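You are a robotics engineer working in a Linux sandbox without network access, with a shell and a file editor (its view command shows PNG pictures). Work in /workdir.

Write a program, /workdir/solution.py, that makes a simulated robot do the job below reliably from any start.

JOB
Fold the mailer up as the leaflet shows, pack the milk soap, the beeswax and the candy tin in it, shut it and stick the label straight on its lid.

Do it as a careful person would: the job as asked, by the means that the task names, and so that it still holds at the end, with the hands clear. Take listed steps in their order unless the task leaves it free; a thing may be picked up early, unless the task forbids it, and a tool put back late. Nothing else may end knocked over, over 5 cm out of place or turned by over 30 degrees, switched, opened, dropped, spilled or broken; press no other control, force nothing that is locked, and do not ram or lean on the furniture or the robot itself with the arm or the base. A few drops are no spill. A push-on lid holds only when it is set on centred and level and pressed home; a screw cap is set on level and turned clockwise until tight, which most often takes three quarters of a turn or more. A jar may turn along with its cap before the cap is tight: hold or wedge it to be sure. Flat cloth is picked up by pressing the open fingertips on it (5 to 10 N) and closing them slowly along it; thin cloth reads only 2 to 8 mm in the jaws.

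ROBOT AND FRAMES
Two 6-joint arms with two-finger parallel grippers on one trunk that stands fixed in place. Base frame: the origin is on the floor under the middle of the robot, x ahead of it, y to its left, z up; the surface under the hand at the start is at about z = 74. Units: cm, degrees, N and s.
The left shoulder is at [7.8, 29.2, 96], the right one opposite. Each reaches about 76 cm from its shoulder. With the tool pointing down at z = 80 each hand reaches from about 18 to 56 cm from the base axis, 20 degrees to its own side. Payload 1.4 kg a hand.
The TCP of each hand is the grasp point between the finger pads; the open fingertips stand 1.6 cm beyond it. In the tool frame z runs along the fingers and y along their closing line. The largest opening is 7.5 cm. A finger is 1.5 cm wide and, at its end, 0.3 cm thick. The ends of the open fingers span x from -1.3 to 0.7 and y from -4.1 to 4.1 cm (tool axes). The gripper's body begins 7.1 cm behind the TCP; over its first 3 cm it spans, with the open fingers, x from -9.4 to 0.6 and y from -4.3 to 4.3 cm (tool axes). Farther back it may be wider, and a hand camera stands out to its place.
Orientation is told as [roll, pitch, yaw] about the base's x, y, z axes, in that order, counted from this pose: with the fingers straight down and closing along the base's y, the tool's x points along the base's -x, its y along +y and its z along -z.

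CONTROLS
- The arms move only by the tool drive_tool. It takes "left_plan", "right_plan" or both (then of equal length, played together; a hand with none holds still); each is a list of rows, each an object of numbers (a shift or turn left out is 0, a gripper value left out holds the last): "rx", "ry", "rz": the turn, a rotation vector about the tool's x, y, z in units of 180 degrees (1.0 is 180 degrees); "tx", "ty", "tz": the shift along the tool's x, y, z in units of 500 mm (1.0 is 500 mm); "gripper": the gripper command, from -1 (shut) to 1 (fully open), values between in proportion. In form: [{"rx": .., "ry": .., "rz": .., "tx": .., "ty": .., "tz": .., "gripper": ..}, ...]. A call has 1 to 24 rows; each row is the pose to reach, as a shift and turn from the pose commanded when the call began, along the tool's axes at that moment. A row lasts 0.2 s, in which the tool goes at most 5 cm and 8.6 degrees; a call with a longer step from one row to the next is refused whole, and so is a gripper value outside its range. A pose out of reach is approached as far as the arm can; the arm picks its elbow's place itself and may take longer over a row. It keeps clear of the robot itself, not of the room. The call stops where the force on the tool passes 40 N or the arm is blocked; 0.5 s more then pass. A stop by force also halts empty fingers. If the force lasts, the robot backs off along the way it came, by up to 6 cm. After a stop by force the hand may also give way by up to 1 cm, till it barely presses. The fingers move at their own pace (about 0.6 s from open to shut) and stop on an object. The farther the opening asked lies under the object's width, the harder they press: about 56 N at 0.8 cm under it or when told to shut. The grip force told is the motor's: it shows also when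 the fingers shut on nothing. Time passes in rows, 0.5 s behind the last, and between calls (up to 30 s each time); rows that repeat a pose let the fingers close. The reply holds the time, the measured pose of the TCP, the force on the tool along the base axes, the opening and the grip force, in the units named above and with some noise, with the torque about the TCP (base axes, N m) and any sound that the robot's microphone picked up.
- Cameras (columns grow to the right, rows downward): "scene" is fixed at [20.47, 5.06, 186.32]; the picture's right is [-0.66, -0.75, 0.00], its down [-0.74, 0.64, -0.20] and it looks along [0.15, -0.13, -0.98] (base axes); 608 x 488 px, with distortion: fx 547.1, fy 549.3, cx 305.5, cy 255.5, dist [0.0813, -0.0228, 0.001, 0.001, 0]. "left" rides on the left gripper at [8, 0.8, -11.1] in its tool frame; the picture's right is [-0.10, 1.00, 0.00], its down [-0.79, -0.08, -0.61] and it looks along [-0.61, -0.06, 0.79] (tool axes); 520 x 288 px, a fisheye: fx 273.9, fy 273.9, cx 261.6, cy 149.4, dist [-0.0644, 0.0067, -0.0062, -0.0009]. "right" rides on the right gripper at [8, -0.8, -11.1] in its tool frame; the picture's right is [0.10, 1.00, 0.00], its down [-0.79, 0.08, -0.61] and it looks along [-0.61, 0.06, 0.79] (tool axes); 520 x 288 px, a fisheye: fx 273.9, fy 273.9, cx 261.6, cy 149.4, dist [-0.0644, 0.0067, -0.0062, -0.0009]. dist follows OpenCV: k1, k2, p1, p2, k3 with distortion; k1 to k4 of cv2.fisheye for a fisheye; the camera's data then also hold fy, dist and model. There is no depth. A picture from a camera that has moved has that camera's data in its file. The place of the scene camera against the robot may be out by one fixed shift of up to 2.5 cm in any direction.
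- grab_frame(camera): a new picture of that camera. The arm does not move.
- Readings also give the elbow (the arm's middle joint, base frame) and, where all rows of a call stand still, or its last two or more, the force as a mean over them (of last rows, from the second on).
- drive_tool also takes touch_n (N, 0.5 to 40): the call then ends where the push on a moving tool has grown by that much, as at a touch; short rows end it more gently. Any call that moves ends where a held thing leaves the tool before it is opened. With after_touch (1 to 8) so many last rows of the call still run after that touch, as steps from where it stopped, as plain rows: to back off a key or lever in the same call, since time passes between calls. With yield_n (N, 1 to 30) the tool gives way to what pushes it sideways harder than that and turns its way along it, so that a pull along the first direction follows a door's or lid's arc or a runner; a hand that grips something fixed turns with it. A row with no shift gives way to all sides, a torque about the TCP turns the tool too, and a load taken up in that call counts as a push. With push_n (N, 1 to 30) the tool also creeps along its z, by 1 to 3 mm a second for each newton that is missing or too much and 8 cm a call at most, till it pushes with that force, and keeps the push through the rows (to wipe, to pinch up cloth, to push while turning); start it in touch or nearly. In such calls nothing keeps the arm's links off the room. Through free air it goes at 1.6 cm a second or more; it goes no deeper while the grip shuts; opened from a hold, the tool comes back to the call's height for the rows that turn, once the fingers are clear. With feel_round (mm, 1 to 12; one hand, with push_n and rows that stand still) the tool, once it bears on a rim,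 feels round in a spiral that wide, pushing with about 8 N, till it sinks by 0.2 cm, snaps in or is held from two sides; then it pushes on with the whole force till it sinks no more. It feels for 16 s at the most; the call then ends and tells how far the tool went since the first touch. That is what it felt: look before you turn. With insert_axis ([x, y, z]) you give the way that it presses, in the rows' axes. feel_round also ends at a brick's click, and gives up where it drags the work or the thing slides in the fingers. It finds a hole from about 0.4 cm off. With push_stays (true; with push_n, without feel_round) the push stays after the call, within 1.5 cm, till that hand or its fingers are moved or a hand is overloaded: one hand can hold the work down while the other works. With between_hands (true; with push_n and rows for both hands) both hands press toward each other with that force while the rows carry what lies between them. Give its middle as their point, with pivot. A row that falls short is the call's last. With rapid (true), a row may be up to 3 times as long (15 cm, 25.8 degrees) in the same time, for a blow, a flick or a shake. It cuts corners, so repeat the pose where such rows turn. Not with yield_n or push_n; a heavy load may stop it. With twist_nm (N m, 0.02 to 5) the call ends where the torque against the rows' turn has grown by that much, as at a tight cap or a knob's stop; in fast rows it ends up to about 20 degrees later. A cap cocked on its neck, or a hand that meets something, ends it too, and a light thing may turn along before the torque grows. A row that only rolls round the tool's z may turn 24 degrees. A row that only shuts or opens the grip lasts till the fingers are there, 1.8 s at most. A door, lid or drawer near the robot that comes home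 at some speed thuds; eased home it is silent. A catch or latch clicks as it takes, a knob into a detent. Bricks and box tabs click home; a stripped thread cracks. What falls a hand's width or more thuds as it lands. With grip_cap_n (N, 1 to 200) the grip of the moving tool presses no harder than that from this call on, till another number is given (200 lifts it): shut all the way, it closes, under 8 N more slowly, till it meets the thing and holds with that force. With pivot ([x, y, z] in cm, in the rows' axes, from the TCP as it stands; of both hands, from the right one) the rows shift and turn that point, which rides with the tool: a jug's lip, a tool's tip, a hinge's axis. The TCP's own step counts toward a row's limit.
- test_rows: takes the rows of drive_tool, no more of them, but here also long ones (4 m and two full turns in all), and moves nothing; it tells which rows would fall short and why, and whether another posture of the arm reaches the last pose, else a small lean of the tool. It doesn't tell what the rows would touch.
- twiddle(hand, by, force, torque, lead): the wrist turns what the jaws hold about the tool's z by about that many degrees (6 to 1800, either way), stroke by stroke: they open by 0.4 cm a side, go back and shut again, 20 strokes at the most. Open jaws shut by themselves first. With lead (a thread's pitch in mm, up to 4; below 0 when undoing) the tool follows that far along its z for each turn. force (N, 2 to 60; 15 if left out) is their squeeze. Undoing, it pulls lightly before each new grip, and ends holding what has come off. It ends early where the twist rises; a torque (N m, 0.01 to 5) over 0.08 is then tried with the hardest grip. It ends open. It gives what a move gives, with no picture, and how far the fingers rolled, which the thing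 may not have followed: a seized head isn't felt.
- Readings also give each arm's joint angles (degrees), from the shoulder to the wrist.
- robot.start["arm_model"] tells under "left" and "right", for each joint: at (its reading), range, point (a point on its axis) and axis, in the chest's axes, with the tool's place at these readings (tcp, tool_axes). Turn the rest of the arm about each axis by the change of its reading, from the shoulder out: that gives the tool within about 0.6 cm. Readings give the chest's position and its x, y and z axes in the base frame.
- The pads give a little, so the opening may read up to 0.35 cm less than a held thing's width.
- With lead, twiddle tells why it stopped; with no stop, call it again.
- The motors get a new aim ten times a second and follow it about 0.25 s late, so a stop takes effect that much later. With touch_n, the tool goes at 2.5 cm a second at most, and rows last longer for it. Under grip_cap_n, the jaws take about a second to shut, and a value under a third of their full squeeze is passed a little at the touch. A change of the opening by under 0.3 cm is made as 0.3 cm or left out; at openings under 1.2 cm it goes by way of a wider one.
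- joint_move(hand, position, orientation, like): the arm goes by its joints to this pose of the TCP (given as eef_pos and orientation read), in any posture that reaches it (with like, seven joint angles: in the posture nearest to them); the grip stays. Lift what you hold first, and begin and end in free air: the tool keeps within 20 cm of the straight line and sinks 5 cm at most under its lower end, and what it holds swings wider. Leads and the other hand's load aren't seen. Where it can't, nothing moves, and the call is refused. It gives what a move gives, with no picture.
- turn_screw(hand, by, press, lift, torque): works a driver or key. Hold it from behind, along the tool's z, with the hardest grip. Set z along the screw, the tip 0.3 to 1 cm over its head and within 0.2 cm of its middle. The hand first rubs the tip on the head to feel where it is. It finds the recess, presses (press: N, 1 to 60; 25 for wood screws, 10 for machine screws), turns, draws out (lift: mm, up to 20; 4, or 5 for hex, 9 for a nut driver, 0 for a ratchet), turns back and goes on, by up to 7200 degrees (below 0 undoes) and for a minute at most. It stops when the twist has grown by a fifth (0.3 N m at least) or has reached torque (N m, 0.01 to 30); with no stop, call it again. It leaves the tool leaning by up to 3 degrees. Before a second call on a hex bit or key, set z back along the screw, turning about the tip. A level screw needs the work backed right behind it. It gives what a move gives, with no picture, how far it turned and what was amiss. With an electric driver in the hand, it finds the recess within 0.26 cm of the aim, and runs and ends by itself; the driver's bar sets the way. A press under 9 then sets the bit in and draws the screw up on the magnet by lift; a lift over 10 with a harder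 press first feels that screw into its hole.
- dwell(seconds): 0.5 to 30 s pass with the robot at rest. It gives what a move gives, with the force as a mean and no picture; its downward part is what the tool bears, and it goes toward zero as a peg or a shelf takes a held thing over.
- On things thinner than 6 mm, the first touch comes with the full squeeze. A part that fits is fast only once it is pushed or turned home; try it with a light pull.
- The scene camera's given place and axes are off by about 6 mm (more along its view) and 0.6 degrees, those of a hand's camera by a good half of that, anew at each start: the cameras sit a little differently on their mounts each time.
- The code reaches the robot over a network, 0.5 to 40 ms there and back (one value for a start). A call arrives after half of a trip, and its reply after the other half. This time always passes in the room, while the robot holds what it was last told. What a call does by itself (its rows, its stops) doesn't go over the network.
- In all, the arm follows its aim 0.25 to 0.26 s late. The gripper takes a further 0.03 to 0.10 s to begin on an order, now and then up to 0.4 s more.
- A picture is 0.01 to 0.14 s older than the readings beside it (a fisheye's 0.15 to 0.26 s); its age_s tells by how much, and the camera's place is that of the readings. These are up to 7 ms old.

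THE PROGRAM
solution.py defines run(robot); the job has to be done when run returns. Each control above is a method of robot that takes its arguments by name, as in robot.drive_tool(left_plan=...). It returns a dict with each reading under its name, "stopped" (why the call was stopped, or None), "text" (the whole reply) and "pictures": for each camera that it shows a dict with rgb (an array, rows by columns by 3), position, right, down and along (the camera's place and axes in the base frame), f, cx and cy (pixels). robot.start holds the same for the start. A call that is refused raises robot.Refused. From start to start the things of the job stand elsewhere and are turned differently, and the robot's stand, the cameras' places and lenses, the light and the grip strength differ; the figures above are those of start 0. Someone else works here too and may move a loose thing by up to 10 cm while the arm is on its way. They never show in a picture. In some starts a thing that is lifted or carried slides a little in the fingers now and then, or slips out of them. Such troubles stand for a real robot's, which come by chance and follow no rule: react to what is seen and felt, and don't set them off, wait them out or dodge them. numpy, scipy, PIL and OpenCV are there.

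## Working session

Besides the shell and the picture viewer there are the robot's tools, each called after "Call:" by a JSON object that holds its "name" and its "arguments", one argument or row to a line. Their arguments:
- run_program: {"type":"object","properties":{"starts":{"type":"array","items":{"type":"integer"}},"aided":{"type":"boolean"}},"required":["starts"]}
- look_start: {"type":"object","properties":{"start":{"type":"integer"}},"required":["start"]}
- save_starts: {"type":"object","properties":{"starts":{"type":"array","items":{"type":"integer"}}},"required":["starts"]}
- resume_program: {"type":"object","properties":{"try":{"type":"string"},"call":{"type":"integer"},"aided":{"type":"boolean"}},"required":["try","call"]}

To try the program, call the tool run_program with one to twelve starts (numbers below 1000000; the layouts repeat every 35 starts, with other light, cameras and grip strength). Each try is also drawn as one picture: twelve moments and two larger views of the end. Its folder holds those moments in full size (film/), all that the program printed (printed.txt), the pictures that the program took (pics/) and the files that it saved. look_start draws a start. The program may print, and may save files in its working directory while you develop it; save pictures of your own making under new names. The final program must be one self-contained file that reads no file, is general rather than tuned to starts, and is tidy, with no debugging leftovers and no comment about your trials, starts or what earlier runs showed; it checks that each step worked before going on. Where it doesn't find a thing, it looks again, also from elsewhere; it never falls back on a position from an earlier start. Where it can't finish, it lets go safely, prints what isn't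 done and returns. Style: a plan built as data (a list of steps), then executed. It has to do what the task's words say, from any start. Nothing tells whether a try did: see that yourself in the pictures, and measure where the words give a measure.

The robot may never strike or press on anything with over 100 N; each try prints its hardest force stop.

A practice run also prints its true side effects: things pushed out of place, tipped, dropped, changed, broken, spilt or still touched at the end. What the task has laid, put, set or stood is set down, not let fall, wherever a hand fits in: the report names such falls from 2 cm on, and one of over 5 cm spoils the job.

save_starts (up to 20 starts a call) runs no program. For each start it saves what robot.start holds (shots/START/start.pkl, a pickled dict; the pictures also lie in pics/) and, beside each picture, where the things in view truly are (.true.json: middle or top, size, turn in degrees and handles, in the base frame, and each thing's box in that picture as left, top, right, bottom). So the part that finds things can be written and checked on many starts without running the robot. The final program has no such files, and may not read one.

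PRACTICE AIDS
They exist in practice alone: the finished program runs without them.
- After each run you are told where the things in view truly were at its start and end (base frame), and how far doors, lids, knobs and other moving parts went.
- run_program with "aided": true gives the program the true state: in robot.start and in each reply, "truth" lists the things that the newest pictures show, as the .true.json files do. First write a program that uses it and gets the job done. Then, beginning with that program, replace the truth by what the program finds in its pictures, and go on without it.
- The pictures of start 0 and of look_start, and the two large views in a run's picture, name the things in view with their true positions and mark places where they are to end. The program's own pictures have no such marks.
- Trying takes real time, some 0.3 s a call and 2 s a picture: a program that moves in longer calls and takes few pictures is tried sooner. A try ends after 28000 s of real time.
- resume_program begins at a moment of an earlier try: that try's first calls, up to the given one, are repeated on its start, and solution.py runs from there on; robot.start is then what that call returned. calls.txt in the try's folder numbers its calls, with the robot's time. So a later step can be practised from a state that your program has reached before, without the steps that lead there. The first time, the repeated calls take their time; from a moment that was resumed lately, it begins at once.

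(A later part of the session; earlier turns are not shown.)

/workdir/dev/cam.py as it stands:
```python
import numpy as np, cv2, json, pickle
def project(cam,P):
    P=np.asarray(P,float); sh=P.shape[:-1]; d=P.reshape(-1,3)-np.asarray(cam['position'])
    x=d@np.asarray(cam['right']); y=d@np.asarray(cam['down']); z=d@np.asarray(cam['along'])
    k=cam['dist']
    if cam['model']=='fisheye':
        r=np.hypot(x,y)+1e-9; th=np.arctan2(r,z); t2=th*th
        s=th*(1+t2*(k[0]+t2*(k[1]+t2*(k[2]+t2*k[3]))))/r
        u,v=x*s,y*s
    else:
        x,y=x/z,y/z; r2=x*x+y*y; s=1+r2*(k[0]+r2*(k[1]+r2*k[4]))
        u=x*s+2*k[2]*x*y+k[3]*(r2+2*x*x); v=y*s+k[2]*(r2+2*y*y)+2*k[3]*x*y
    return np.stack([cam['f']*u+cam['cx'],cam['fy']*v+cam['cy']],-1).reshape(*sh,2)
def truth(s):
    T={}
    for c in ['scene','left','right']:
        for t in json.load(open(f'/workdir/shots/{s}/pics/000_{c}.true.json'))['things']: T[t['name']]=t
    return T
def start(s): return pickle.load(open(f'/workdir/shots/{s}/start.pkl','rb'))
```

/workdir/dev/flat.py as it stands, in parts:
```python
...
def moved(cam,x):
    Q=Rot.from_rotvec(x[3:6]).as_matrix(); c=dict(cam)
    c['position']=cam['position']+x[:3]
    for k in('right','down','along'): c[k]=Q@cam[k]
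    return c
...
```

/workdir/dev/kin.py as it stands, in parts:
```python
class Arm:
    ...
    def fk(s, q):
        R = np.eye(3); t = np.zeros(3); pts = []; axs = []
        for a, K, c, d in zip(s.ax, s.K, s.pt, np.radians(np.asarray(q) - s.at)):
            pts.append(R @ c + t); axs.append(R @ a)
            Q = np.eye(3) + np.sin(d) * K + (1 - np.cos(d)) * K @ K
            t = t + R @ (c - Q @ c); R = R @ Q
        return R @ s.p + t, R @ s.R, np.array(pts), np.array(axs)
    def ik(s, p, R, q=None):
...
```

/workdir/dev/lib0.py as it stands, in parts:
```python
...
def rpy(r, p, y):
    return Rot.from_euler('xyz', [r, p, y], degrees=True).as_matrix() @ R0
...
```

```bash
cd /workdir/dev; cat > calfit.py <<'E'
from flat import *
def camT(cam): return np.array(cam['position']),np.stack([cam['right'],cam['down'],cam['along']],1)
def grav(A,q):
    p,R,pts,axs=A.fk(q)
    ms=[(1,(pts[1]+pts[2])/2,1.47),(2,(pts[2]+pts[3])/2,0.98),(3,(pts[3]+pts[4])/2,0.47),(4,pts[5],0.40),(5,p+R@[-4.4,0,-8],0.7)]
    return np.array([sum(np.cross(c-pts[j],[0,0,-9.81*m])@axs[j] for k,c,m in ms if k>=j) for j in range(6)])/100
for s in (28,27,2):
  m,am,out=pickle.load(open(f'cal{s}.pkl','rb'))
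  for h in ('left','right'):
    A=Arm(am[h]); D=[]; prev=None
    for hh,L,cam,x,n in out:
        if hh!=h: continue
        q=np.array(L[h+'_joint angles'])[A.idx]; p=np.array(L[h+'_eef_pos']); R=rpy(*L[h+'_orientation'])
        q,_=A.ik(p,R,q)
        cp,cR=camT(cam); tp,tR=camT(moved(cam,x))
        d=np.sign(q-prev) if prev is not None else q*0; prev=q
        if n>60: D.append((q,R.T@(cp-p),R.T@cR,tp,tR,grav(A,q),d))
    for mode in ('off','sag','sag+dir','sag+gsign','sag+link'):
        def res(x):
            r=[]
            for q,cp,cR,tp,tR,g,d in D:
                dq=x[:6].copy()
                if 'sag' in mode: dq+=x[15:21]*g
                if 'dir' in mode: dq+=x[21:27]*d
                if 'gsign' in mode: dq+=x[21:27]*np.tanh(g/0.05)
                p,R,pts,axs=A.fk(q+dq)
                if 'link' in mode:
                    p=p+(pts[2]-pts[1])*x[21]/26+(pts[3]-pts[2])*x[22]/26+[0,0,x[23]]
                P=p+R@(cp+x[6:9]); Q=R@Rot.from_rotvec(np.radians(x[9:12])).as_matrix()@cR
                W=Rot.from_euler('z',x[14],degrees=True).as_matrix(); c=np.array(m['centre'])
                tp2=W@(tp-c)+c+[x[12],x[13],0]; E=Rot.from_matrix(Q@(W@tR).T).as_rotvec()
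                r.append(np.r_[P-tp2+np.cross(E,p-P),np.degrees(E)*0.25])
            return np.r_[np.ravel(r),x[:6]*0.005,x[6:12]*0.1,x[12:15]*[1,1,.2],x[15:]*0.02]
        r=least_squares(res,np.zeros(27)); e=r.fun[:len(D)*6].reshape(-1,6)
        x=r.x
        print(s,h,f'{mode:10s}',len(D),'rms',np.sqrt((e**2).mean(0))*[1,1,1,4,4,4],'off',x[:6],'cam',x[6:12],'sag',x[15:21],'ex',x[21:27])
E
python3 calfit.py
```

```text
28 left off        17 rms [0.07 0.11 0.08 0.37 0.22 0.22] off [ 0.5  -0.08  0.47 -1.89  0.52  0.92] cam [-0.19 -0.24  0.16 -0.44 -0.09  0.05] sag [0. 0. 0. 0. 0. 0.] ex [0. 0. 0. 0. 0. 0.]
28 left sag        17 rms [0.07 0.11 0.08 0.34 0.2  0.22] off [ 0.54  0.05 -0.28 -1.9   0.54  0.93] cam [-0.22 -0.22  0.16 -0.45 -0.08  0.06] sag [ 0.   -0.01  0.13  0.18 -0.03 -0.  ] ex [0. 0. 0. 0. 0. 0.]
28 left sag+dir    17 rms [0.07 0.09 0.08 0.32 0.19 0.14] off [ 0.6   0.14 -0.15 -1.93  0.52  0.9 ] cam [-0.25 -0.21  0.14 -0.47 -0.09  0.07] sag [ 0.   -0.01  0.1   0.16 -0.15 -0.  ] ex [-0.08 -0.06 -0.09 -0.1  -0.07 -0.11]
28 left sag+gsign  17 rms [0.07 0.11 0.08 0.34 0.2  0.21] off [ 0.54  0.05 -0.21 -1.94  0.54  0.93] cam [-0.22 -0.22  0.16 -0.45 -0.08  0.06] sag [ 0.   -0.01  0.12  0.12 -0.17 -0.01] ex [ 0.    0.   -0.01  0.05  0.04 -0.1 ]
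28 left sag+link   17 rms [0.07 0.09 0.08 0.31 0.2  0.21] off [ 0.5   0.9  -0.54 -2.47  0.54  0.81] cam [-0.22 -0.26  0.2  -0.43 -0.07  0.05] sag [-0.   -0.04  0.18  0.32  0.24 -0.01] ex [-0.19 -0.05  0.56  0.    0.    0.  ]
28 right off        17 rms [0.14 0.11 0.12 0.14 0.29 0.19] off [ 1.24 -1.12  1.85 -5.12 -0.79 -2.9 ] cam [ 0.21 -0.27 -0.23  0.18 -0.02  0.01] sag [0. 0. 0. 0. 0. 0.] ex [0. 0. 0. 0. 0. 0.]
28 right sag        17 rms [0.13 0.12 0.11 0.21 0.31 0.21] off [ 1.24 -1.81  2.65 -5.14 -0.75 -2.88] cam [ 0.2  -0.27 -0.21  0.15  0.01  0.01] sag [-0.    0.05 -0.1  -0.15  0.59  0.01] ex [0. 0. 0. 0. 0. 0.]
28 right sag+dir    17 rms [0.12 0.1  0.11 0.27 0.33 0.18] off [ 1.24 -1.71  3.17 -5.31 -0.7  -2.88] cam [ 0.23 -0.27 -0.28  0.15  0.11  0.03] sag [-0.    0.04 -0.2  -0.03  1.34  0.01] ex [-0.04 -0.06 -0.09  0.01  0.2  -0.05]
28 right sag+gsign  17 rms [0.13 0.12 0.11 0.22 0.32 0.21] off [ 1.24 -1.72  2.54 -5.13 -0.74 -2.89] cam [ 0.2  -0.27 -0.21  0.18  0.01  0.01] sag [-0.    0.05 -0.11 -0.03 -0.15  0.01] ex [ 0.   -0.11  0.16 -0.08  0.23  0.24]
28 right sag+link   17 rms [0.12 0.13 0.1  0.19 0.17 0.2 ] off [ 1.17 -1.33  1.68 -5.02 -0.77 -3.14] cam [ 0.14 -0.24 -0.45  0.16  0.08  0.04] sag [-0.    0.06 -0.12  0.29  0.34  0.01] ex [-0.67 -0.18  0.24  0.    0.    0.  ]
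27 left off        17 rms [0.1  0.08 0.08 0.26 0.32 0.26] off [-0.36 -0.34  1.15 -0.05  0.02  0.2 ] cam [ 0.33 -0.05 -0.48  0.23 -0.33 -0.  ] sag [0. 0. 0. 0. 0. 0.] ex [0. 0. 0. 0. 0. 0.]
27 left sag        17 rms [0.09 0.07 0.08 0.26 0.27 0.26] off [-0.36 -0.99  0.19  0.16  0.03  0.25] cam [ 0.32 -0.04 -0.28  0.27 -0.31  0.  ] sag [-0.    0.05  0.15  0.77  0.6   0.01] ex [0. 0. 0. 0. 0. 0.]
27 left sag+dir    17 rms [0.08 0.06 0.07 0.25 0.3  0.23] off [-0.32 -0.54 -0.18  0.19  0.05  0.31] cam [ 0.32 -0.03 -0.31  0.25 -0.34  0.01] sag [-0.    0.01  0.21  0.63  0.45  0.01] ex [-0.1   0.06 -0.01 -0.04 -0.1   0.04]
27 left sag+gsign  17 rms [0.09 0.07 0.08 0.27 0.27 0.26] off [-0.36 -0.93  0.16  0.15  0.03  0.27] cam [ 0.32 -0.04 -0.28  0.26 -0.31  0.  ] sag [-0.    0.05  0.15  0.69  0.64  0.01] ex [ 0.   -0.06  0.01  0.06 -0.01  0.18]
27 left sag+link   17 rms [0.09 0.06 0.06 0.26 0.28 0.26] off [-0.38  0.07  0.05  0.28  0.02  0.2 ] cam [ 0.32 -0.06 -0.36  0.24 -0.31  0.01] sag [ 0.   -0.01  0.04  0.87  0.4   0.01] ex [-0.01 -0.26 -0.08  0.    0.    0.  ]
27 right off        17 rms [0.4  0.29 0.41 0.63 0.91 0.22] off [ 0.85 -1.51  2.85 -3.7   0.68  4.81] cam [-0.33  0.06  0.22 -0.49 -0.43  0.08] sag [0. 0. 0. 0. 0. 0.] ex [0. 0. 0. 0. 0. 0.]
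27 right sag        17 rms [0.39 0.27 0.4  0.55 0.83 0.22] off [ 0.83 -0.55 -1.09 -3.78  0.38  4.57] cam [-0.35  0.04  0.32 -0.36 -0.53  0.02] sag [-0.   -0.08  0.66  1.03  1.38 -0.03] ex [0. 0. 0. 0. 0. 0.]
27 right sag+dir    17 rms [0.37 0.26 0.39 0.56 0.78 0.19] off [ 0.83 -0.73 -0.97 -3.71  0.33  4.54] cam [-0.38  0.04  0.28 -0.29 -0.58  0.08] sag [ 0.   -0.07  0.69  0.5   1.44 -0.02] ex [-0.09 -0.25 -0.31 -0.39 -0.08 -0.14]
27 right sag+gsign  17 rms [0.29 0.16 0.42 0.29 0.55 0.21] off [  0.84   0.24  -0.17 -23.1    0.57   4.59] cam [-0.32  0.06  0.11 -0.55 -0.49 -0.11] sag [-0.   -0.1   0.41 -0.53  1.39 -0.02] ex [ 0.    0.02 -0.01 20.3  -0.17 -0.31]
27 right sag+link   17 rms [0.38 0.25 0.36 0.56 0.92 0.23] off [ 0.8  -3.56 -0.3  -4.52  0.39  4.38] cam [-0.42  0.03  0.34 -0.51 -0.43 -0.06] sag [-0.    0.12  0.77  1.13  1.58 -0.03] ex [-0.91  0.75  0.86  0.    0.    0.  ]
2 left off        17 rms [0.08 0.07 0.11 0.38 0.21 0.22] off [ 0.02 -0.28  0.72 -0.66  0.21 -0.5 ] cam [-0.59 -0.13  0.39  0.08 -0.19  0.07] sag [0. 0. 0. 0. 0. 0.] ex [0. 0. 0. 0. 0. 0.]
2 left sag        17 rms [0.07 0.07 0.11 0.37 0.22 0.21] off [ 0.03 -0.45  0.23 -0.76  0.19 -0.5 ] cam [-0.59 -0.12  0.36  0.05 -0.15  0.06] sag [-0.    0.02  0.11 -0.01 -0.71 -0.01] ex [0. 0. 0. 0. 0. 0.]
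2 left sag+dir    17 rms [0.06 0.07 0.1  0.36 0.2  0.14] off [ 0.07 -0.31 -0.61 -0.77  0.26 -0.5 ] cam [-0.62 -0.11  0.3   0.15 -0.15  0.08] sag [ 0.    0.02  0.26 -0.13 -0.56 -0.  ] ex [-0.09 -0.12 -0.1  -0.11 -0.07 -0.05]
2 left sag+gsign  17 rms [0.07 0.07 0.11 0.37 0.21 0.21] off [ 0.03 -0.36  0.07 -0.79  0.17 -0.48] cam [-0.59 -0.12  0.36  0.03 -0.16  0.07] sag [-0.    0.01  0.13 -0.15  0.06 -0.01] ex [-0.   -0.02  0.    0.13 -0.13 -0.12]
2 left sag+link   17 rms [0.07 0.07 0.11 0.35 0.21 0.2 ] off [ 0.01  0.25 -0.12 -1.1   0.17 -0.66] cam [-0.6  -0.13  0.28  0.04 -0.14  0.06] sag [-0.   -0.01  0.16  0.05 -0.83 -0.  ] ex [-0.2  -0.07  0.3   0.    0.    0.  ]
2 right off        17 rms [0.26 0.14 0.37 0.46 0.87 0.23] off [ 0.14 -1.81  2.52 -2.47 -0.55  1.64] cam [-0.14  0.08  0.75  0.04 -0.33 -0.26] sag [0. 0. 0. 0. 0. 0.] ex [0. 0. 0. 0. 0. 0.]
2 right sag        17 rms [0.23 0.15 0.36 0.44 0.75 0.25] off [ 0.24  0.13 -0.96 -2.55 -0.7   1.34] cam [-0.23  0.13  0.59  0.08 -0.44 -0.23] sag [ 0.   -0.12  0.54  0.42 -0.03  0.01] ex [0. 0. 0. 0. 0. 0.]
2 right sag+dir    17 rms [0.24 0.14 0.34 0.37 0.79 0.28] off [ 0.19 -0.13 -0.93 -2.45 -0.66  1.32] cam [-0.21  0.11  0.64  0.15 -0.47 -0.27] sag [-0.   -0.1   0.53  0.42 -0.78  0.01] ex [ 0.01 -0.03  0.04  0.01 -0.29  0.06]
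2 right sag+gsign  17 rms [0.22 0.15 0.36 0.46 0.73 0.23] off [ 0.23  0.11 -1.14 -2.35 -0.7   1.27] cam [-0.23  0.12  0.57  0.1  -0.37 -0.23] sag [-0.   -0.12  0.58  0.74 -1.52  0.01] ex [ 0.    0.01 -0.07 -0.38  0.48  0.14]
2 right sag+link   17 rms [0.23 0.15 0.33 0.46 0.85 0.25] off [ 0.19 -2.28 -0.37 -2.76 -0.7   1.29] cam [-0.21  0.15  0.68 -0.05 -0.38 -0.22] sag [0.   0.02 0.64 0.27 0.37 0.01] ex [-0.34  0.56  0.34  0.    0.    0.  ]
```

```bash
cd /workdir/dev; cat > calfit2.py <<'E'
exec(open('calfit.py').read().split('for s in')[0])
for s,h,mount in [(27,'right',[-0.33,0.06,0.22,-0.49,-0.43,0.08]),(2,'right',[-0.14,0.08,0.5,0.04,-0.33,-0.26]),(28,'right',[0.21,-0.27,-0.23,0.18,-0.02,0.01])]:
    m,am,out=pickle.load(open(f'cal{s}.pkl','rb')); A=Arm(am[h]); A.lim=A.lim*2-A.lim.mean(1)[:,None]; mount=np.array(mount); print(s)
    for hh,L,cam,x,n in out:
        if hh!=h: continue
        q=np.array(L[h+'_joint angles'])[A.idx]; p=np.array(L[h+'_eef_pos']); R=rpy(*L[h+'_orientation'])
        cp,cR=camT(cam); tp,tR=camT(moved(cam,x)); cp=R.T@(cp-p)+mount[:3]; cR=Rot.from_rotvec(np.radians(mount[3:])).as_matrix()@R.T@cR
        Rt=Rot.from_matrix(tR@cR.T).as_matrix(); pt=tp-Rt@cp
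        q2,e=A.ik(pt,Rt,q)
        print(n,q,'dq',q2-q,'g',grav(A,q)[1:5])
E
python3 calfit2.py
```

```text
27
128 [-37.9   4.8  99.8  75.2  90.2 -37.9] dq [-1.18 -2.91  4.   -4.03 -0.12  3.59] g [ 5.91  5.19  0.1  -0.  ]
156 [35.6 47.  74.1 50.  71.1 13.9] dq [ 0.85 -2.66  5.   -4.9   0.8   5.35] g [11.44  5.21  0.35  0.23]
122 [43.3 47.2 66.6 63.9 89.8 96.2] dq [ 0.57 -2.39  4.64 -4.66  0.53  5.43] g [11.42  5.18  0.16  0.  ]
162 [43.1 38.1 68.7 68.2 92.9 21.7] dq [ 0.92 -2.57  4.52 -4.25  0.66  5.83] g [10.58  5.33  0.24 -0.04]
113 [34.2 63.5 45.1 51.7 66.2  6.2] dq [ 0.73 -4.68  8.81 -6.18  1.24  5.52] g [13.33  5.72  0.64  0.28]
133 [ 54.4  35.1  86.2  33.8  85.1 -43.1] dq [ 1.39 -1.64  3.25 -3.88  1.61  5.9 ] g [10.55  5.66  0.8   0.06]
130 [ 50.   54.7  44.2  75.2  73.9 -44.7] dq [ 1.28 -4.07  7.9  -6.39  1.14  5.96] g [12.29  5.34  0.26  0.2 ]
87 [ 45.4  28.9 123.3 -11.2  68.1 -93.2] dq [ 1.35 -1.21  3.2  -4.88  1.84  5.57] g [8.6  4.49 1.11 0.21]
131 [ 47.1  35.5  74.8  49.   77.6 -51.5] dq [ 1.23 -2.47  4.23 -4.36  1.11  5.45] g [10.69  5.74  0.68  0.15]
150 [ 51.1  28.4 107.3  13.6  79.6 -24.3] dq [ 0.73 -1.45  2.52 -3.2   0.96  5.02] g [9.31 5.27 0.94 0.11]
125 [34.1 71.7 29.6 79.8 81.  16.8] dq [ 0.64 -6.43  8.77 -8.66  0.63  5.23] g [13.23  5.15  0.06  0.11]
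127 [17.2 34.1 96.9 32.8 54.3 10.8] dq [ 0.47 -2.78  6.44 -4.48  0.93  5.31] g [9.83 5.06 0.52 0.41]
140 [ 42.5  21.7 102.1  40.1  84.4  70.1] dq [ 0.86 -1.79  2.69 -3.42  0.74  5.42] g [8.49 5.35 0.56 0.07]
141 [48.1 51.9 56.4 59.6 86.3 79.7] dq [ 0.53 -2.76  5.59 -5.07  0.58  4.77] g [12.22  5.53  0.45  0.05]
126 [ 54.5  59.8  52.9  60.8 109.7  14. ] dq [ 0.96 -2.17  4.75 -4.13  0.73  6.17] g [12.67  5.31  0.28 -0.25]
125 [52.3 50.8 66.1 47.6 87.3 24.4] dq [ 1.26 -2.08  4.3  -4.31  1.24  5.67] g [12.1   5.51  0.54  0.03]
129 [36.7 55.5 48.  68.9 85.8 33.5] dq [ 0.49 -4.07  7.82 -6.25  0.55  5.16] g [12.43  5.41  0.32  0.05]
2
173 [-37.8   4.6 100.1  74.9  90.2 -37.6] dq [-0.38 -0.83  1.3  -2.14 -0.58  1.08] g [ 5.88  5.2   0.1  -0.  ]
111 [29.9 47.5 83.2 34.5 80.5 99.3] dq [ 0.24 -1.47  2.77 -3.09 -0.47  1.15] g [11.34  5.07  0.52  0.12]
127 [22.6 46.8 65.1 54.6 63.2 50.3] dq [ 0.24 -1.73  3.03 -2.84 -0.63  1.4 ] g [11.71  5.51  0.47  0.32]
140 [24.3 38.8 72.5 55.6 62.1 21.7] dq [-0.17 -1.92  3.45 -3.12 -0.76  1.13] g [10.84  5.51  0.45  0.33]
140 [36.3 61.5 39.2 72.3 90.8 44.7] dq [ 0.2  -3.3   6.53 -4.84 -0.7   1.67] g [12.86  5.39  0.3  -0.01]
131 [42.5 53.3 62.5 44.2 95.9 50.4] dq [ 0.49 -1.71  3.24 -2.83 -0.66  1.86] g [12.47  5.65  0.67 -0.07]
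146 [44.9 61.4 48.  74.5 87.4 83.8] dq [ 0.05 -2.32  4.68 -4.29 -0.48  1.29] g [12.52  5.05 -0.03  0.03]
139 [25.6 40.8 92.  31.6 46.6 22.5] dq [ 0.29 -1.11  1.92 -1.74 -0.3   1.  ] g [10.51  4.95  0.49  0.48]
135 [24.7 75.1 20.5 80.5 54.3 -1.3] dq [ 0.23 -5.41  6.69 -6.4  -0.66  0.81] g [13.46  5.24  0.2   0.43]
112 [ 25.3  36.1 112.5  -0.2  63.9  66.7] dq [-0.21 -0.85  1.76 -2.56 -0.97  1.4 ] g [9.56 4.54 0.93 0.27]
144 [38.2 30.1 95.  28.2 69.9 29.6] dq [ 0.12 -1.52  2.17 -1.92 -0.64  1.46] g [9.84 5.57 0.82 0.22]
171 [ 22.7  37.5  72.1  60.2  66.1 -18.4] dq [ 0.05 -1.81  2.99 -2.47 -0.38  1.18] g [10.63  5.45  0.38  0.29]
168 [29.5 32.1 84.4 45.5 54.1 -7.3] dq [ 0.19 -1.64  2.42 -1.84 -0.24  1.29] g [10.06  5.54  0.57  0.41]
122 [31.8 46.3 66.  47.9 80.  49.1] dq [-0.05 -1.83  3.2  -2.89 -0.81  1.58] g [11.85  5.7   0.66  0.12]
131 [ 35.1  64.2  38.1  77.7  91.  111.7] dq [ 0.02 -4.01  7.99 -6.23 -0.45  1.52] g [12.85  5.19  0.09 -0.01]
148 [40.7 41.6 70.3 56.  82.  98.6] dq [-0.04 -1.86  3.42 -3.62 -0.59  1.75] g [11.14  5.49  0.44  0.1 ]
162 [49.2 47.6 57.5 58.5 92.9 68.5] dq [ 0.33 -2.35  4.21 -3.61 -0.76  1.62] g [11.95  5.66  0.57 -0.04]
28
188 [-37.5   5.1  99.2  75.8  90.4 -37.4] dq [-2.37 -4.7   5.48 -5.65 -1.39 -4.68] g [ 5.94  5.19  0.09 -0.01]
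134 [31.2 53.2 45.8 75.9 92.2 19.9] dq [ 1.01 -6.25 10.46 -8.88 -0.38 -0.91] g [12.13  5.32  0.24 -0.03]
122 [23.2 53.8 65.2 67.2 60.7  6.3] dq [ 1.05 -5.4   9.47 -9.62 -0.58 -1.12] g [11.7   4.84 -0.08  0.36]
131 [ 52.   32.3  91.8  36.6 120.2  29.8] dq [ 1.9  -1.74  2.76 -3.73  0.33 -0.22] g [ 9.94  5.4   0.61 -0.35]
150 [ 39.9  51.3  54.2  79.2 106.4  19.3] dq [ 1.59 -4.37  8.07 -7.58 -0.6  -0.48] g [11.69  5.05 -0.05 -0.21]
153 [24.1 42.2 90.6 47.8 67.8 42.5] dq [ 1.06 -3.89  6.81 -8.04 -0.52 -1.25] g [10.25  4.53  0.07  0.28]
114 [ 23.   22.3 118.1  17.2  91.8  79.1] dq [ 0.97 -3.34  4.85 -6.04 -0.03 -1.62] g [ 8.05  4.82  0.73 -0.02]
122 [  6.1  34.   98.6  40.7  63.6 103.2] dq [ 0.45 -4.52  7.52 -8.33 -0.63 -2.17] g [9.5  4.75 0.28 0.32]
114 [22.3 42.5 86.7 38.7 88.7 52.8] dq [ 0.67 -3.99  6.97 -7.53 -0.55 -1.64] g [10.8   5.05  0.44  0.02]
137 [ 46.9  25.1  97.6  39.  108.7  29.6] dq [ 1.93 -2.29  3.3  -4.36  0.26 -0.25] g [ 9.04  5.43  0.61 -0.22]
107 [ 45.4  27.3  92.6  52.5 104.4 -44.7] dq [ 1.86 -2.78  4.07 -5.17 -0.42 -0.75] g [ 9.11  5.21  0.31 -0.18]
156 [ 58.9  32.1 113.7  16.  126.8 -93.3] dq [ 1.95 -1.36  2.08 -3.28  0.22  0.02] g [ 8.88  4.36  0.57 -0.42]
125 [ 54.3  37.7  89.8  45.9 105.8 -78.4] dq [ 2.15 -2.01  3.62 -5.37  0.13 -0.54] g [10.15  4.95  0.28 -0.2 ]
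141 [  36.3    4.1  131.6    7.2   86.3 -103.8] dq [ 2.41 -3.38  3.72 -5.1   1.25 -0.94] g [6.03 5.42 1.1  0.04]
89 [ 51.1  35.2 104.8  13.9 111.4 -83.9] dq [ 1.84 -1.88  3.41 -5.09  0.58 -0.77] g [ 9.82  4.92  0.81 -0.24]
75 [ 37.   31.3 109.1   9.2  92.  -69.2] dq [ 1.74 -2.57  4.43 -6.17  0.53 -1.06] g [ 9.45  5.03  0.94 -0.02]
117 [ 58.1  56.   66.8  76.2 108.7 -70.6] dq [ 1.6  -1.86  3.82 -5.73 -1.18 -0.47] g [11.42  4.36 -0.46 -0.22]
```

```bash
cd /workdir/dev; cat > calfit3.py <<'E'
exec(open('calfit.py').read().split('for s in')[0])
for s in (28,27,2):
  m,am,out=pickle.load(open(f'cal{s}.pkl','rb'))
  for h in ('left','right'):
    A=Arm(am[h]); D=[]; prev=None
    for hh,L,cam,x,n in out:
        if hh!=h: continue
        q=np.array(L[h+'_joint angles'])[A.idx]; p=np.array(L[h+'_eef_pos']); R=rpy(*L[h+'_orientation'])
        q,_=A.ik(p,R,q)
        cp,cR=camT(cam); tp,tR=camT(moved(cam,x))
        d=np.sign(q-prev) if prev is not None else q*0; prev=q
        if n>60: D.append((q,R.T@(cp-p),R.T@cR,tp,tR,grav(A,q),d))
    for mode in ('base','base+sag','base+link','base+dir','base+gain'):
        def res(x):
            r=[]
            for q,cp,cR,tp,tR,g,d in D:
                dq=x[:6].copy()
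                if 'sag' in mode: dq+=x[18:24]*g
                if 'dir' in mode: dq+=x[18:24]*d
                if 'gain' in mode: dq+=x[18:24]*(q-[30,40,80,50,90,0])/100
                p,R,pts,axs=A.fk(q+dq)
                if 'link' in mode:
                    p=p+(pts[2]-pts[1])*x[18]/26+(pts[3]-pts[2])*x[19]/26
                W=Rot.from_rotvec([x[15],x[16],0],degrees=True).as_matrix(); p=W@(p-pts[0])+pts[0]+x[12:15]; R=W@R
                P=p+R@(cp+x[6:9]); Q=R@Rot.from_rotvec(np.radians(x[9:12])).as_matrix()@cR
                E=Rot.from_matrix(Q@tR.T).as_rotvec()
                r.append(np.r_[P-tp+np.cross(E,p-P),np.degrees(E)*0.25])
            return np.r_[np.ravel(r),x[:6]*0.005,x[6:12]*0.1,x[12:18]*.02,x[18:]*0.05]
        r=least_squares(res,np.zeros(24)); e=r.fun[:len(D)*6].reshape(-1,6)
        x=r.x
        print(s,h[0],f'{mode:9s}','rms',np.sqrt((e**2).mean(0))*[1,1,1,4,4,4],'off',x[:6],'cam',x[6:12],'base',x[12:17],'ex',x[18:24] if mode!='base' else '')
E
python3 calfit3.py
```

```text
28 l base      rms [0.07 0.08 0.06 0.23 0.25 0.2 ] off [ 0.67  1.05  0.12 -1.94  0.47  1.  ] cam [-0.29 -0.29  0.15 -0.5   0.12  0.03] base [-0.28  0.37  0.02 -0.28 -0.91] ex 
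28 l base+sag  rms [0.06 0.08 0.06 0.15 0.21 0.18] off [ 0.6   1.57 -0.19 -2.1   0.37  0.97] cam [-0.3  -0.29  0.35 -0.5   0.12  0.04] base [-0.37  0.38  0.31 -0.31 -1.04] ex [ 0.   -0.02  0.03  0.49  0.82 -0.  ]
28 l base+link rms [0.06 0.08 0.06 0.23 0.25 0.2 ] off [ 0.63  1.01  0.29 -2.05  0.45  0.96] cam [-0.27 -0.31  0.21 -0.49  0.09  0.02] base [-0.34  0.41  0.19 -0.27 -0.89] ex [-0.04  0.13  0.    0.    0.    0.  ]
28 l base+dir  rms [0.07 0.07 0.05 0.18 0.22 0.12] off [ 0.67  1.13  0.01 -1.91  0.45  1.  ] cam [-0.32 -0.29  0.15 -0.53  0.11  0.05] base [-0.34  0.36  0.01 -0.32 -0.92] ex [-0.09 -0.05 -0.04 -0.08 -0.1  -0.1 ]
28 l base+gain rms [0.06 0.08 0.05 0.14 0.2  0.15] off [ 0.56  1.46 -0.29 -1.78  0.41  1.12] cam [-0.28 -0.32  0.28 -0.5   0.15  0.03] base [-0.42  0.4   0.19 -0.33 -1.03] ex [-0.25 -0.34 -0.04 -0.63 -0.85 -0.43]
28 r base      rms [0.1  0.08 0.09 0.12 0.19 0.18] off [-0.56 -0.34  0.98 -4.77 -1.01 -2.89] cam [ 0.19 -0.25 -0.07  0.17  0.    0.04] base [-1.93  0.34  0.02 -0.05 -0.53] ex 
28 r base+sag  rms [0.1  0.07 0.08 0.12 0.15 0.2 ] off [-0.53 -0.54  1.55 -4.71 -0.99 -2.85] cam [ 0.18 -0.25  0.01  0.18  0.07  0.04] base [-1.9   0.33 -0.    0.03 -0.68] ex [-0.    0.02 -0.11  0.24  0.71  0.  ]
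28 r base+link rms [0.09 0.07 0.09 0.13 0.18 0.18] off [-0.67 -0.2   0.95 -4.92 -1.01 -3.01] cam [ 0.18 -0.24 -0.14  0.18  0.01  0.05] base [-1.91  0.44  0.21 -0.03 -0.5 ] ex [-0.2   0.02  0.    0.    0.    0.  ]
28 r base+dir  rms [0.09 0.07 0.09 0.12 0.19 0.14] off [-0.52 -0.34  0.82 -4.63 -0.98 -2.87] cam [ 0.2  -0.25 -0.18  0.15  0.01  0.05] base [-1.9   0.31 -0.14 -0.05 -0.52] ex [-0.09 -0.03 -0.07 -0.06 -0.01 -0.02]
28 r base+gain rms [0.09 0.08 0.09 0.11 0.14 0.19] off [-0.63 -0.23  0.81 -4.6  -0.99 -2.96] cam [ 0.17 -0.23 -0.03  0.2   0.06  0.04] base [-2.01  0.36 -0.01  0.04 -0.65] ex [-0.32 -0.12 -0.27 -0.52 -0.88 -0.01]
27 l base      rms [0.08 0.07 0.07 0.26 0.27 0.24] off [ 0.07  0.08  1.28  0.03 -0.27  0.29] cam [ 0.34 -0.01 -0.57  0.22 -0.41  0.02] base [ 0.54  0.02 -0.16  0.04 -0.7 ] ex 
27 l base+sag  rms [0.07 0.06 0.05 0.19 0.22 0.24] off [ 0.17 -0.43 -0.24  0.19 -0.27  0.36] cam [ 0.33 -0.   -0.32  0.26 -0.43  0.02] base [ 0.61  0.07 -0.08 -0.05 -0.93] ex [-0.    0.05  0.29  0.68  1.21  0.  ]
27 l base+link rms [0.07 0.07 0.04 0.25 0.27 0.24] off [ 0.19  0.16  0.77  0.39 -0.25  0.41] cam [ 0.32  0.01 -0.66  0.22 -0.4   0.03] base [ 0.67  0.05 -0.52  0.04 -0.67] ex [ 0.08 -0.28  0.    0.    0.    0.  ]
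27 l base+dir  rms [0.07 0.05 0.07 0.2  0.28 0.21] off [ 0.22 -0.07  1.01  0.41 -0.24  0.41] cam [ 0.33  0.01 -0.56  0.21 -0.43  0.02] base [ 0.57  0.1  -0.34  0.03 -0.69] ex [-0.09  0.02 -0.07 -0.14 -0.13  0.02]
27 l base+gain rms [0.07 0.05 0.03 0.15 0.2  0.25] off [-0.02 -0.47  1.05  1.03 -0.16  0.2 ] cam [ 0.32 -0.03 -0.51  0.31 -0.38  0.04] base [ 0.55 -0.06 -0.58 -0.02 -0.71] ex [-0.16 -0.32 -1.54 -2.51 -0.91 -0.03]
27 r base      rms [0.41 0.26 0.4  0.6  0.89 0.21] off [ 0.19 -1.53  2.03 -2.92  0.3   5.13] cam [-0.43 -0.   -0.06 -0.47 -0.17 -0.03] base [-0.74  0.06 -0.82 -0.2  -0.56] ex 
27 r base+sag  rms [0.4  0.25 0.4  0.53 0.82 0.2 ] off [-0.19 -0.12 -1.25 -3.68  0.08  4.73] cam [-0.4   0.03  0.29 -0.36 -0.36 -0.06] base [-1.01  0.15 -0.11 -0.25 -0.31] ex [-0.   -0.1   0.62  0.93  1.19 -0.  ]
27 r base+link rms [0.41 0.26 0.38 0.59 0.91 0.21] off [-0.11 -1.51  2.73 -3.73  0.24  4.87] cam [-0.41  0.01  0.06 -0.49 -0.21 -0.06] base [-0.91  0.21  0.11 -0.28 -0.41] ex [-0.45  0.38  0.    0.    0.    0.  ]
27 r base+dir  rms [0.38 0.25 0.39 0.58 0.82 0.17] off [ 0.13 -1.6   1.89 -2.67  0.1   4.99] cam [-0.45 -0.01  0.06 -0.29 -0.24  0.04] base [-0.79  0.03 -0.82 -0.24 -0.57] ex [-0.1  -0.2  -0.25 -0.47 -0.15 -0.1 ]
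27 r base+gain rms [0.39 0.23 0.39 0.56 0.83 0.23] off [-0.45 -1.38  2.34 -3.67  0.07  4.43] cam [-0.42  0.05  0.07 -0.4  -0.34 -0.04] base [-1.18  0.36 -0.12 -0.47 -0.08] ex [-0.28 -3.62 -2.37 -2.38 -1.03  0.16]
2 l base      rms [0.07 0.07 0.1  0.17 0.18 0.21] off [-0.46  1.07  0.68 -0.88 -0.   -0.58] cam [-0.63 -0.12  0.34  0.06 -0.04  0.02] base [-0.16 -0.31  0.02 -0.15 -1.27] ex 
2 l base+sag  rms [0.06 0.07 0.1  0.16 0.14 0.21] off [-0.39  0.58  0.35 -0.73  0.05 -0.53] cam [-0.64 -0.11  0.47  0.05 -0.06  0.01] base [-0.1  -0.3   0.02 -0.25 -1.41] ex [ 0.    0.05  0.06  0.35  0.76 -0.  ]
2 l base+link rms [0.06 0.07 0.1  0.16 0.18 0.21] off [-0.56  1.26  0.58 -0.98  0.01 -0.68] cam [-0.65 -0.12  0.18  0.07 -0.01  0.02] base [-0.11 -0.41  0.08 -0.15 -1.27] ex [-0.18 -0.07  0.    0.    0.    0.  ]
2 l base+dir  rms [0.06 0.07 0.07 0.16 0.15 0.12] off [-0.48  1.25  0.26 -0.56  0.03 -0.6 ] cam [-0.68 -0.12  0.21  0.14 -0.05  0.04] base [-0.25 -0.31 -0.21 -0.16 -1.34] ex [-0.11 -0.12 -0.1  -0.09 -0.11 -0.08]
2 l base+gain rms [0.06 0.07 0.1  0.15 0.13 0.13] off [-0.64  1.23  0.31 -0.53  0.02 -0.62] cam [-0.64 -0.12  0.25  0.08 -0.03  0.01] base [-0.28 -0.38 -0.17 -0.19 -1.36] ex [-0.59 -0.27 -0.51 -0.75 -0.53 -0.38]
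2 r base      rms [0.25 0.16 0.34 0.5  0.87 0.24] off [ 0.5  -2.39  2.15 -2.02 -1.01  1.84] cam [-0.19  0.11  0.71  0.09 -0.16 -0.17] base [ 0.08 -0.5  -0.47 -0.6  -0.15] ex 
2 r base+sag  rms [0.24 0.16 0.31 0.42 0.69 0.28] off [ 0.02  1.16 -1.01 -2.78 -1.56  1.29] cam [-0.18  0.19  0.87  0.07 -0.46 -0.1 ] base [-0.4  -0.46  0.46 -1.18  0.41] ex [ 0.   -0.26  0.53  0.11  0.26  0.  ]
2 r base+link rms [0.25 0.13 0.31 0.48 0.89 0.26] off [ 0.4  -3.01  2.7  -1.91 -1.24  1.71] cam [-0.16  0.14  0.9   0.01 -0.27 -0.15] base [-0.19 -0.7  -0.34 -0.8  -0.08] ex [0.01 0.55 0.   0.   0.   0.  ]
2 r base+dir  rms [0.25 0.16 0.32 0.42 0.86 0.3 ] off [ 0.36 -2.21  2.11 -2.03 -1.16  1.75] cam [-0.15  0.11  0.94  0.1  -0.24 -0.2 ] base [ 0.05 -0.54 -0.19 -0.61 -0.21] ex [ 0.04 -0.13 -0.06 -0.09 -0.25  0.05]
2 r base+gain rms [0.23 0.15 0.29 0.41 0.67 0.31] off [ 0.23 -2.22  2.06 -2.24 -1.5   1.17] cam [-0.17  0.19  0.99 -0.07 -0.52 -0.1 ] base [-0.11 -0.55  0.24 -1.16  0.38] ex [ 0.97 -2.61 -0.31 -0.44 -0.49  0.59]
```

```bash
cd /workdir/dev; cat > calfit4.py <<'E'
exec(open('calfit.py').read().split('for s in')[0])
for s in (27,2):
    m,am,out=pickle.load(open(f'cal{s}.pkl','rb')); h='right'; A=Arm(am[h]); print(s)
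    rows=[]
    for hh,L,cam,x,n in out:
        if hh!=h: continue
        q=np.array(L[h+'_joint angles'])[A.idx]; p=np.array(L[h+'_eef_pos']); R=rpy(*L[h+'_orientation'])
        Q=Rot.from_rotvec(x[3:]).as_matrix(); dp=cam['position']+x[:3]+Q@(p-cam['position'])-p
        _,_,pts,axs=A.fk(q); B=np.stack([np.cross(axs[1],[0,0,1]),axs[1],[0,0,1]],1)
        w=np.degrees(x[3:]); 
        rows.append((q[1]+q[2]+q[3],q,B.T@dp,B.T@w,grav(A,q)[3:],R.T@dp))
    for r in sorted(rows,key=lambda r:r[0]): print('%.0f'%r[0],r[1],'dp',r[2],'w',r[3],'g',r[4])
E
python3 calfit4.py
```

```text
27
141 [ 45.4  28.9 123.3 -11.2  68.1 -93.2] dp [-0.63  1.02  0.11] w [ 2.29 -0.45 -3.38] g [1.11 0.21 0.  ]
149 [ 51.1  28.4 107.3  13.6  79.6 -24.3] dp [0.21 0.99 0.32] w [ 2.37 -1.5  -3.69] g [0.94 0.11 0.  ]
155 [ 54.4  35.1  86.2  33.8  85.1 -43.1] dp [ 0.08  1.42 -0.06] w [ 1.83 -1.81 -4.4 ] g [0.8  0.06 0.  ]
159 [ 47.1  35.5  74.8  49.   77.6 -51.5] dp [-0.14  1.37  0.07] w [ 1.62 -1.28 -3.99] g [0.68 0.15 0.  ]
160 [34.2 63.5 45.1 51.7 66.2  6.2] dp [-0.08  0.81  0.28] w [ 1.1  -0.29 -4.61] g [0.64 0.28 0.  ]
164 [17.2 34.1 96.9 32.8 54.3 10.8] dp [-1.1   0.51 -0.59] w [ 0.81  1.83 -4.19] g [ 0.52  0.41 -0.  ]
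164 [ 42.5  21.7 102.1  40.1  84.4  70.1] dp [0.68 0.21 0.13] w [ 0.73 -2.51 -4.69] g [ 0.56  0.07 -0.  ]
164 [52.3 50.8 66.1 47.6 87.3 24.4] dp [ 0.62  1.07 -0.1 ] w [ 0.77 -2.48 -4.5 ] g [0.54 0.03 0.  ]
168 [48.1 51.9 56.4 59.6 86.3 79.7] dp [ 0.55 -0.03 -0.14] w [ 0.23 -2.56 -4.49] g [ 0.45  0.05 -0.  ]
171 [35.6 47.  74.1 50.  71.1 13.9] dp [ 0.38  0.83 -0.11] w [ 0.49 -1.45 -4.45] g [ 0.35  0.23 -0.  ]
172 [36.7 55.5 48.  68.9 85.8 33.5] dp [ 0.48  0.46 -0.22] w [ 0.46 -2.7  -4.78] g [ 0.32  0.05 -0.  ]
174 [ 54.5  59.8  52.9  60.8 109.7  14. ] dp [ 0.6   0.97 -0.5 ] w [ 0.35 -4.11 -4.66] g [ 0.28 -0.25  0.  ]
174 [ 50.   54.7  44.2  75.2  73.9 -44.7] dp [-0.05  1.44 -0.19] w [ 0.16 -1.   -4.56] g [0.26 0.2  0.  ]
175 [43.1 38.1 68.7 68.2 92.9 21.7] dp [ 0.58  0.83 -0.33] w [ 0.26 -3.13 -4.94] g [ 0.24 -0.04  0.  ]
178 [43.3 47.2 66.6 63.9 89.8 96.2] dp [ 0.51 -0.19 -0.25] w [-0.64 -2.9  -4.98] g [ 0.16  0.   -0.  ]
180 [-37.9   4.8  99.8  75.2  90.2 -37.9] dp [-0.04  0.07 -0.7 ] w [ 0.8  -3.08 -4.84] g [ 0.1 -0.   0. ]
181 [34.1 71.7 29.6 79.8 81.  16.8] dp [2.1  0.75 1.25] w [-0.06 -6.03 -4.74] g [ 0.06  0.11 -0.  ]
2
148 [ 25.3  36.1 112.5  -0.2  63.9  66.7] dp [0.33 0.19 0.14] w [ 1.06 -1.21 -0.71] g [ 0.93  0.27 -0.  ]
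153 [38.2 30.1 95.  28.2 69.9 29.6] dp [0.15 0.51 0.02] w [ 0.97 -1.14 -0.79] g [ 0.82  0.22 -0.  ]
160 [42.5 53.3 62.5 44.2 95.9 50.4] dp [ 0.35  0.58 -0.18] w [ 0.91 -1.63 -0.82] g [ 0.67 -0.07 -0.  ]
160 [31.8 46.3 66.  47.9 80.  49.1] dp [ 0.33  0.31 -0.08] w [ 0.92 -1.5  -1.02] g [ 0.66  0.12 -0.  ]
162 [29.5 32.1 84.4 45.5 54.1 -7.3] dp [-0.15  0.7  -0.05] w [ 0.55 -0.69 -0.63] g [ 0.57  0.41 -0.  ]
164 [49.2 47.6 57.5 58.5 92.9 68.5] dp [ 0.32  0.37 -0.13] w [ 0.89 -1.91 -0.92] g [ 0.57 -0.04 -0.  ]
164 [25.6 40.8 92.  31.6 46.6 22.5] dp [-0.02  0.62 -0.05] w [ 0.41 -0.69 -0.42] g [ 0.49  0.48 -0.  ]
165 [29.9 47.5 83.2 34.5 80.5 99.3] dp [ 0.23  0.2  -0.13] w [ 0.44 -1.61 -0.57] g [0.52 0.12 0.  ]
166 [22.6 46.8 65.1 54.6 63.2 50.3] dp [ 0.22  0.55 -0.17] w [ 0.65 -1.16 -0.8 ] g [0.47 0.32 0.  ]
167 [24.3 38.8 72.5 55.6 62.1 21.7] dp [ 0.11  0.38 -0.33] w [ 0.78 -1.24 -0.89] g [ 0.45  0.33 -0.  ]
168 [40.7 41.6 70.3 56.  82.  98.6] dp [ 0.32 -0.04 -0.24] w [ 0.65 -1.71 -1.41] g [0.44 0.1  0.  ]
170 [ 22.7  37.5  72.1  60.2  66.1 -18.4] dp [-0.07  0.59 -0.29] w [ 0.6  -1.11 -0.84] g [ 0.38  0.29 -0.  ]
173 [36.3 61.5 39.2 72.3 90.8 44.7] dp [ 0.29  0.43 -0.41] w [ 0.58 -1.84 -1.09] g [ 0.3  -0.01 -0.  ]
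176 [24.7 75.1 20.5 80.5 54.3 -1.3] dp [1.38 0.74 1.5 ] w [ 0.73 -5.04 -0.37] g [ 0.2   0.43 -0.  ]
180 [-37.8   4.6 100.1  74.9  90.2 -37.6] dp [ 0.34  0.25 -0.75] w [ 0.69 -1.89 -1.18] g [ 0.1 -0.  -0. ]
180 [ 35.1  64.2  38.1  77.7  91.  111.7] dp [ 0.18 -0.11 -0.42] w [ 0.17 -2.08 -1.14] g [ 0.09 -0.01 -0.  ]
184 [44.9 61.4 48.  74.5 87.4 83.8] dp [ 0.33  0.05 -0.6 ] w [ 0.1  -1.88 -0.96] g [-0.03  0.03  0.  ]
```

```bash
cd /workdir/dev
cat > lib1.py <<'E'
import time, json, pickle
import numpy as np, cv2
from scipy.spatial.transform import Rotation as Rot
np.set_printoptions(precision=2, suppress=True, linewidth=200)
R0 = np.diag([-1.0, 1.0, -1.0])
HANDS=('left','right')
def rpy(r, p, y):
    return Rot.from_euler('xyz', [r, p, y], degrees=True).as_matrix() @ R0
def unit(v):
    v = np.asarray(v, float); return v / np.linalg.norm(v)
def frame(z, x):
    z = unit(z); x = np.asarray(x, float); x = unit(x - z * (x @ z))
    return np.stack([x, np.cross(z, x), z], 1)
def rv(w): return Rot.from_rotvec(np.radians(w)).as_matrix()
def lg(R): return np.degrees(Rot.from_matrix(R).as_rotvec())
def aim(az, tilt, cam):
    """tool leaning by tilt, pointing toward azimuth az; camera side toward azimuth cam (before leaning)"""
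    a=np.radians(az); return rv(tilt*np.array([np.sin(a),-np.cos(a),0]))@rv([0,0,cam-180])@R0
TIP=np.array([0,0,1.6])
class Bot:
    def __init__(s, robot, cal, M):
        s.r = robot; s.last = robot.start; s.cmd = {}; s.cal=cal; s.M=M; s.aimed={}
        s.arm={h:Arm(AM[h]) for h in HANDS}
        for h in HANDS: s.cmd[h] = s.read(h); s.aimed[h]=s.pose(h)
    def read(s, h):
        return np.array(s.last[h + '_eef_pos'], float), rpy(*s.last[h + '_orientation'])
    def q(s,h): return np.array(s.last[h+'_joint angles'])[s.arm[h].idx]
    def pose(s,h):
        """true tip pose in the mailer frame"""
        A=s.arm[h]; x=s.cal[h]; q,_=A.ik(*s.read(h),s.q(h)); p,R,pts,_=A.fk(q+x[:6])
        W=rv([x[15],x[16],0]); p=W@(p-pts[0])+pts[0]+x[12:15]; R=W@R
        c,Q=s.M; return Q.T@(p+R@TIP-c),Q.T@R
    def toread(s,h,p,R,q):
        A=s.arm[h]; x=s.cal[h]; c,Q=s.M; R=Q@R; p=Q@np.asarray(p,float)+c-R@TIP
        W=rv([x[15],x[16],0]); p=W.T@(p-x[12:15]-A.pt[0])+A.pt[0]; R=W.T@R
        lim=A.lim.copy(); A.lim=lim+x[:6,None]; q2,e=A.ik(p,R,q+x[:6]); A.lim=lim; q=q2-x[:6]
        if e>0.3: print('UNREACHABLE',h,e,q)
        return A.fk(q)[:2],q
    def rows(s, h, poses, g):
        p0, Ra = s.cmd[h]; out = []
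        for p, R in poses:
            t = Ra.T @ (p - p0) / 50; w = lg(Ra.T @ R)/180
            row = dict(tx=t[0], ty=t[1], tz=t[2], rx=w[0], ry=w[1], rz=w[2])
            if g is not None: row['gripper'] = g
            out.append({k: float(v) for k, v in row.items()})
        return out
    def go(s, step=4.0, turn=7.5, hold=0, g=None, opts={}, **goal):
        goal={h:(w if isinstance(w,list) else [w]) for h,w in goal.items()}
        paths={h:[] for h in goal}; cur={h:s.aimed[h] for h in goal}
        for k in range(len(next(iter(goal.values())))):
            W={h:(np.array(w[k][0],float),w[k][1] if w[k][1] is not None else cur[h][1]) for h,w in goal.items()}
            n=max(int(np.ceil(max(1e-3,np.linalg.norm(p-cur[h][0])/step,np.linalg.norm(lg(cur[h][1].T@R))/turn))) for h,(p,R) in W.items())
            for h,(p,R) in W.items():
                p0,Ra=cur[h]; w=lg(Ra.T@R)
                paths[h]+=[(p0+(p-p0)*i/n,Ra@rv(w*i/n)) for i in range(1,n+1)]; cur[h]=(p,R)
        rp={}
        for h,P in paths.items():
            q=s.q(h); rp[h]=[]
            for p,R in P+[P[-1]]*hold:
                o,q=s.toread(h,p,R,q); rp[h].append(o)
            s.aimed[h]=P[-1]
        return s.play(rp, g, opts)
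    def play(s, paths, g=None, opts={}):
        n = len(next(iter(paths.values())))
        for i in range(0, n, 24):
            a = {h + '_plan': s.rows(h, P[i:i + 24], g.get(h) if isinstance(g, dict) else g) for h, P in paths.items()}
            s.last = s.r.drive_tool(**a, **opts)
            for h, P in paths.items(): s.cmd[h] = P[i:i + 24][-1]
            extra=[l for l in s.last['text'].split('\n') if not l.startswith(('time','left_','right_','chest','left joints','right joints'))]
            if extra: print('  >>',extra)
            if s.last['stopped'] or any('short' in l for l in extra):
                for h in paths: s.cmd[h] = s.read(h); s.aimed[h]=s.pose(h)
                break
        return s.last
    def fix(s,h,p,R=None,n=2,tol=0.12,w=(1,1,1)):
        for _ in range(n):
            a,Ra=s.pose(h); e=(np.array(p)-a)*w
            if np.linalg.norm(e)<tol: break
            s.go(**{h:(s.aimed[h][0]+e,s.aimed[h][1] if R is None else R@Ra.T@s.aimed[h][1])})
    def show(s, h, tag=''):
        L = s.last; p,R=s.pose(h)
        print(tag, h[0], 't', L['time'], 'aim', s.aimed[h][0], 'tip', p, 'dR', lg(R@s.aimed[h][1].T).round(1), 'F', (s.M[1].T@L[h + '_contact_force']).round(1), 'w', L[h + '_grip_width'])
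    def truth(s,r=None):
        o=[]
        for t in (r or s.last).get('truth',[]):
            if t['name']=='mailer': o.append('M %s %s t%s'%(t['centre'],t['yaw'],t['tilt']))
            elif 'now' in t and abs(t['now'])>0.6: o.append('%s %.0f'%(''.join(w[0] if w in('left','right','wall') else w[:3].capitalize() for w in t['name'].split()[1:]),t['now']))
        print('    T:','; '.join(sorted(o)))
    def look(s, *cs):
        for c in cs: r = s.r.grab_frame(camera=c); s.truth(r)
        return r
E
python3 - <<'E'
import pickle
st=pickle.load(open('../shots/28/start.pkl','rb'))
open('s28.py','w').write('AM=%r\n'%st['arm_model']+'''CAL={'left':np.array([0.67,1.05,0.12,-1.94,0.47,1.,-0.29,-0.29,0.15,-0.5,0.12,0.03,-0.28,0.37,0.02,-0.28,-0.91]),
'right':np.array([-0.56,-0.34,0.98,-4.77,-1.01,-2.89,0.19,-0.25,-0.07,0.17,0.,0.04,-1.93,0.34,0.02,-0.05,-0.53])}
M0=(np.array([38.9,-1.3,74.0]),rv([0,0,-9]))
''')
E
cat > e4.py <<'E'
def run(robot):
    b=Bot(robot,CAL,M0); b.look('scene')
    RL=aim(-90,20,160); RR=aim(90,55,180)
    b.go(left=([0,4,10],RL),right=([0,-26,10],RR),g={'left':-1,'right':0})
    b.go(left=([0,4,2],RL)); b.show('left')
    for z in (1,0.5,0,-0.5,-1,-1.5):
        b.go(left=([0,4,z],RL)); b.show('left')
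    off=RR@[0,1.875+0.15,0]; off*=np.sign(off[2]); print(off)
    P=lambda y,z:(np.array([0,y,z])+off,RR)
    b.go(right=P(-24.5,2)); b.show('right')
    for z in (1,0.5,0,-0.5):
        b.go(right=P(-24.5,z)); b.show('right')
    b.look('right')
    for y in (-23.5,-22.5,-21.5,-20.5,-19.5):
        b.go(step=0.5,right=P(y,-0.5)); b.show('right'); b.truth()
    b.look('right')
    for z in (0.5,1.5,2.5,4):
        b.go(step=0.5,right=P(-19.5,z)); b.show('right'); b.truth()
    b.look('right','scene')
E
cat lib1.py kin.py s28.py e4.py > ../solution.py
```

```text
(no output)
```

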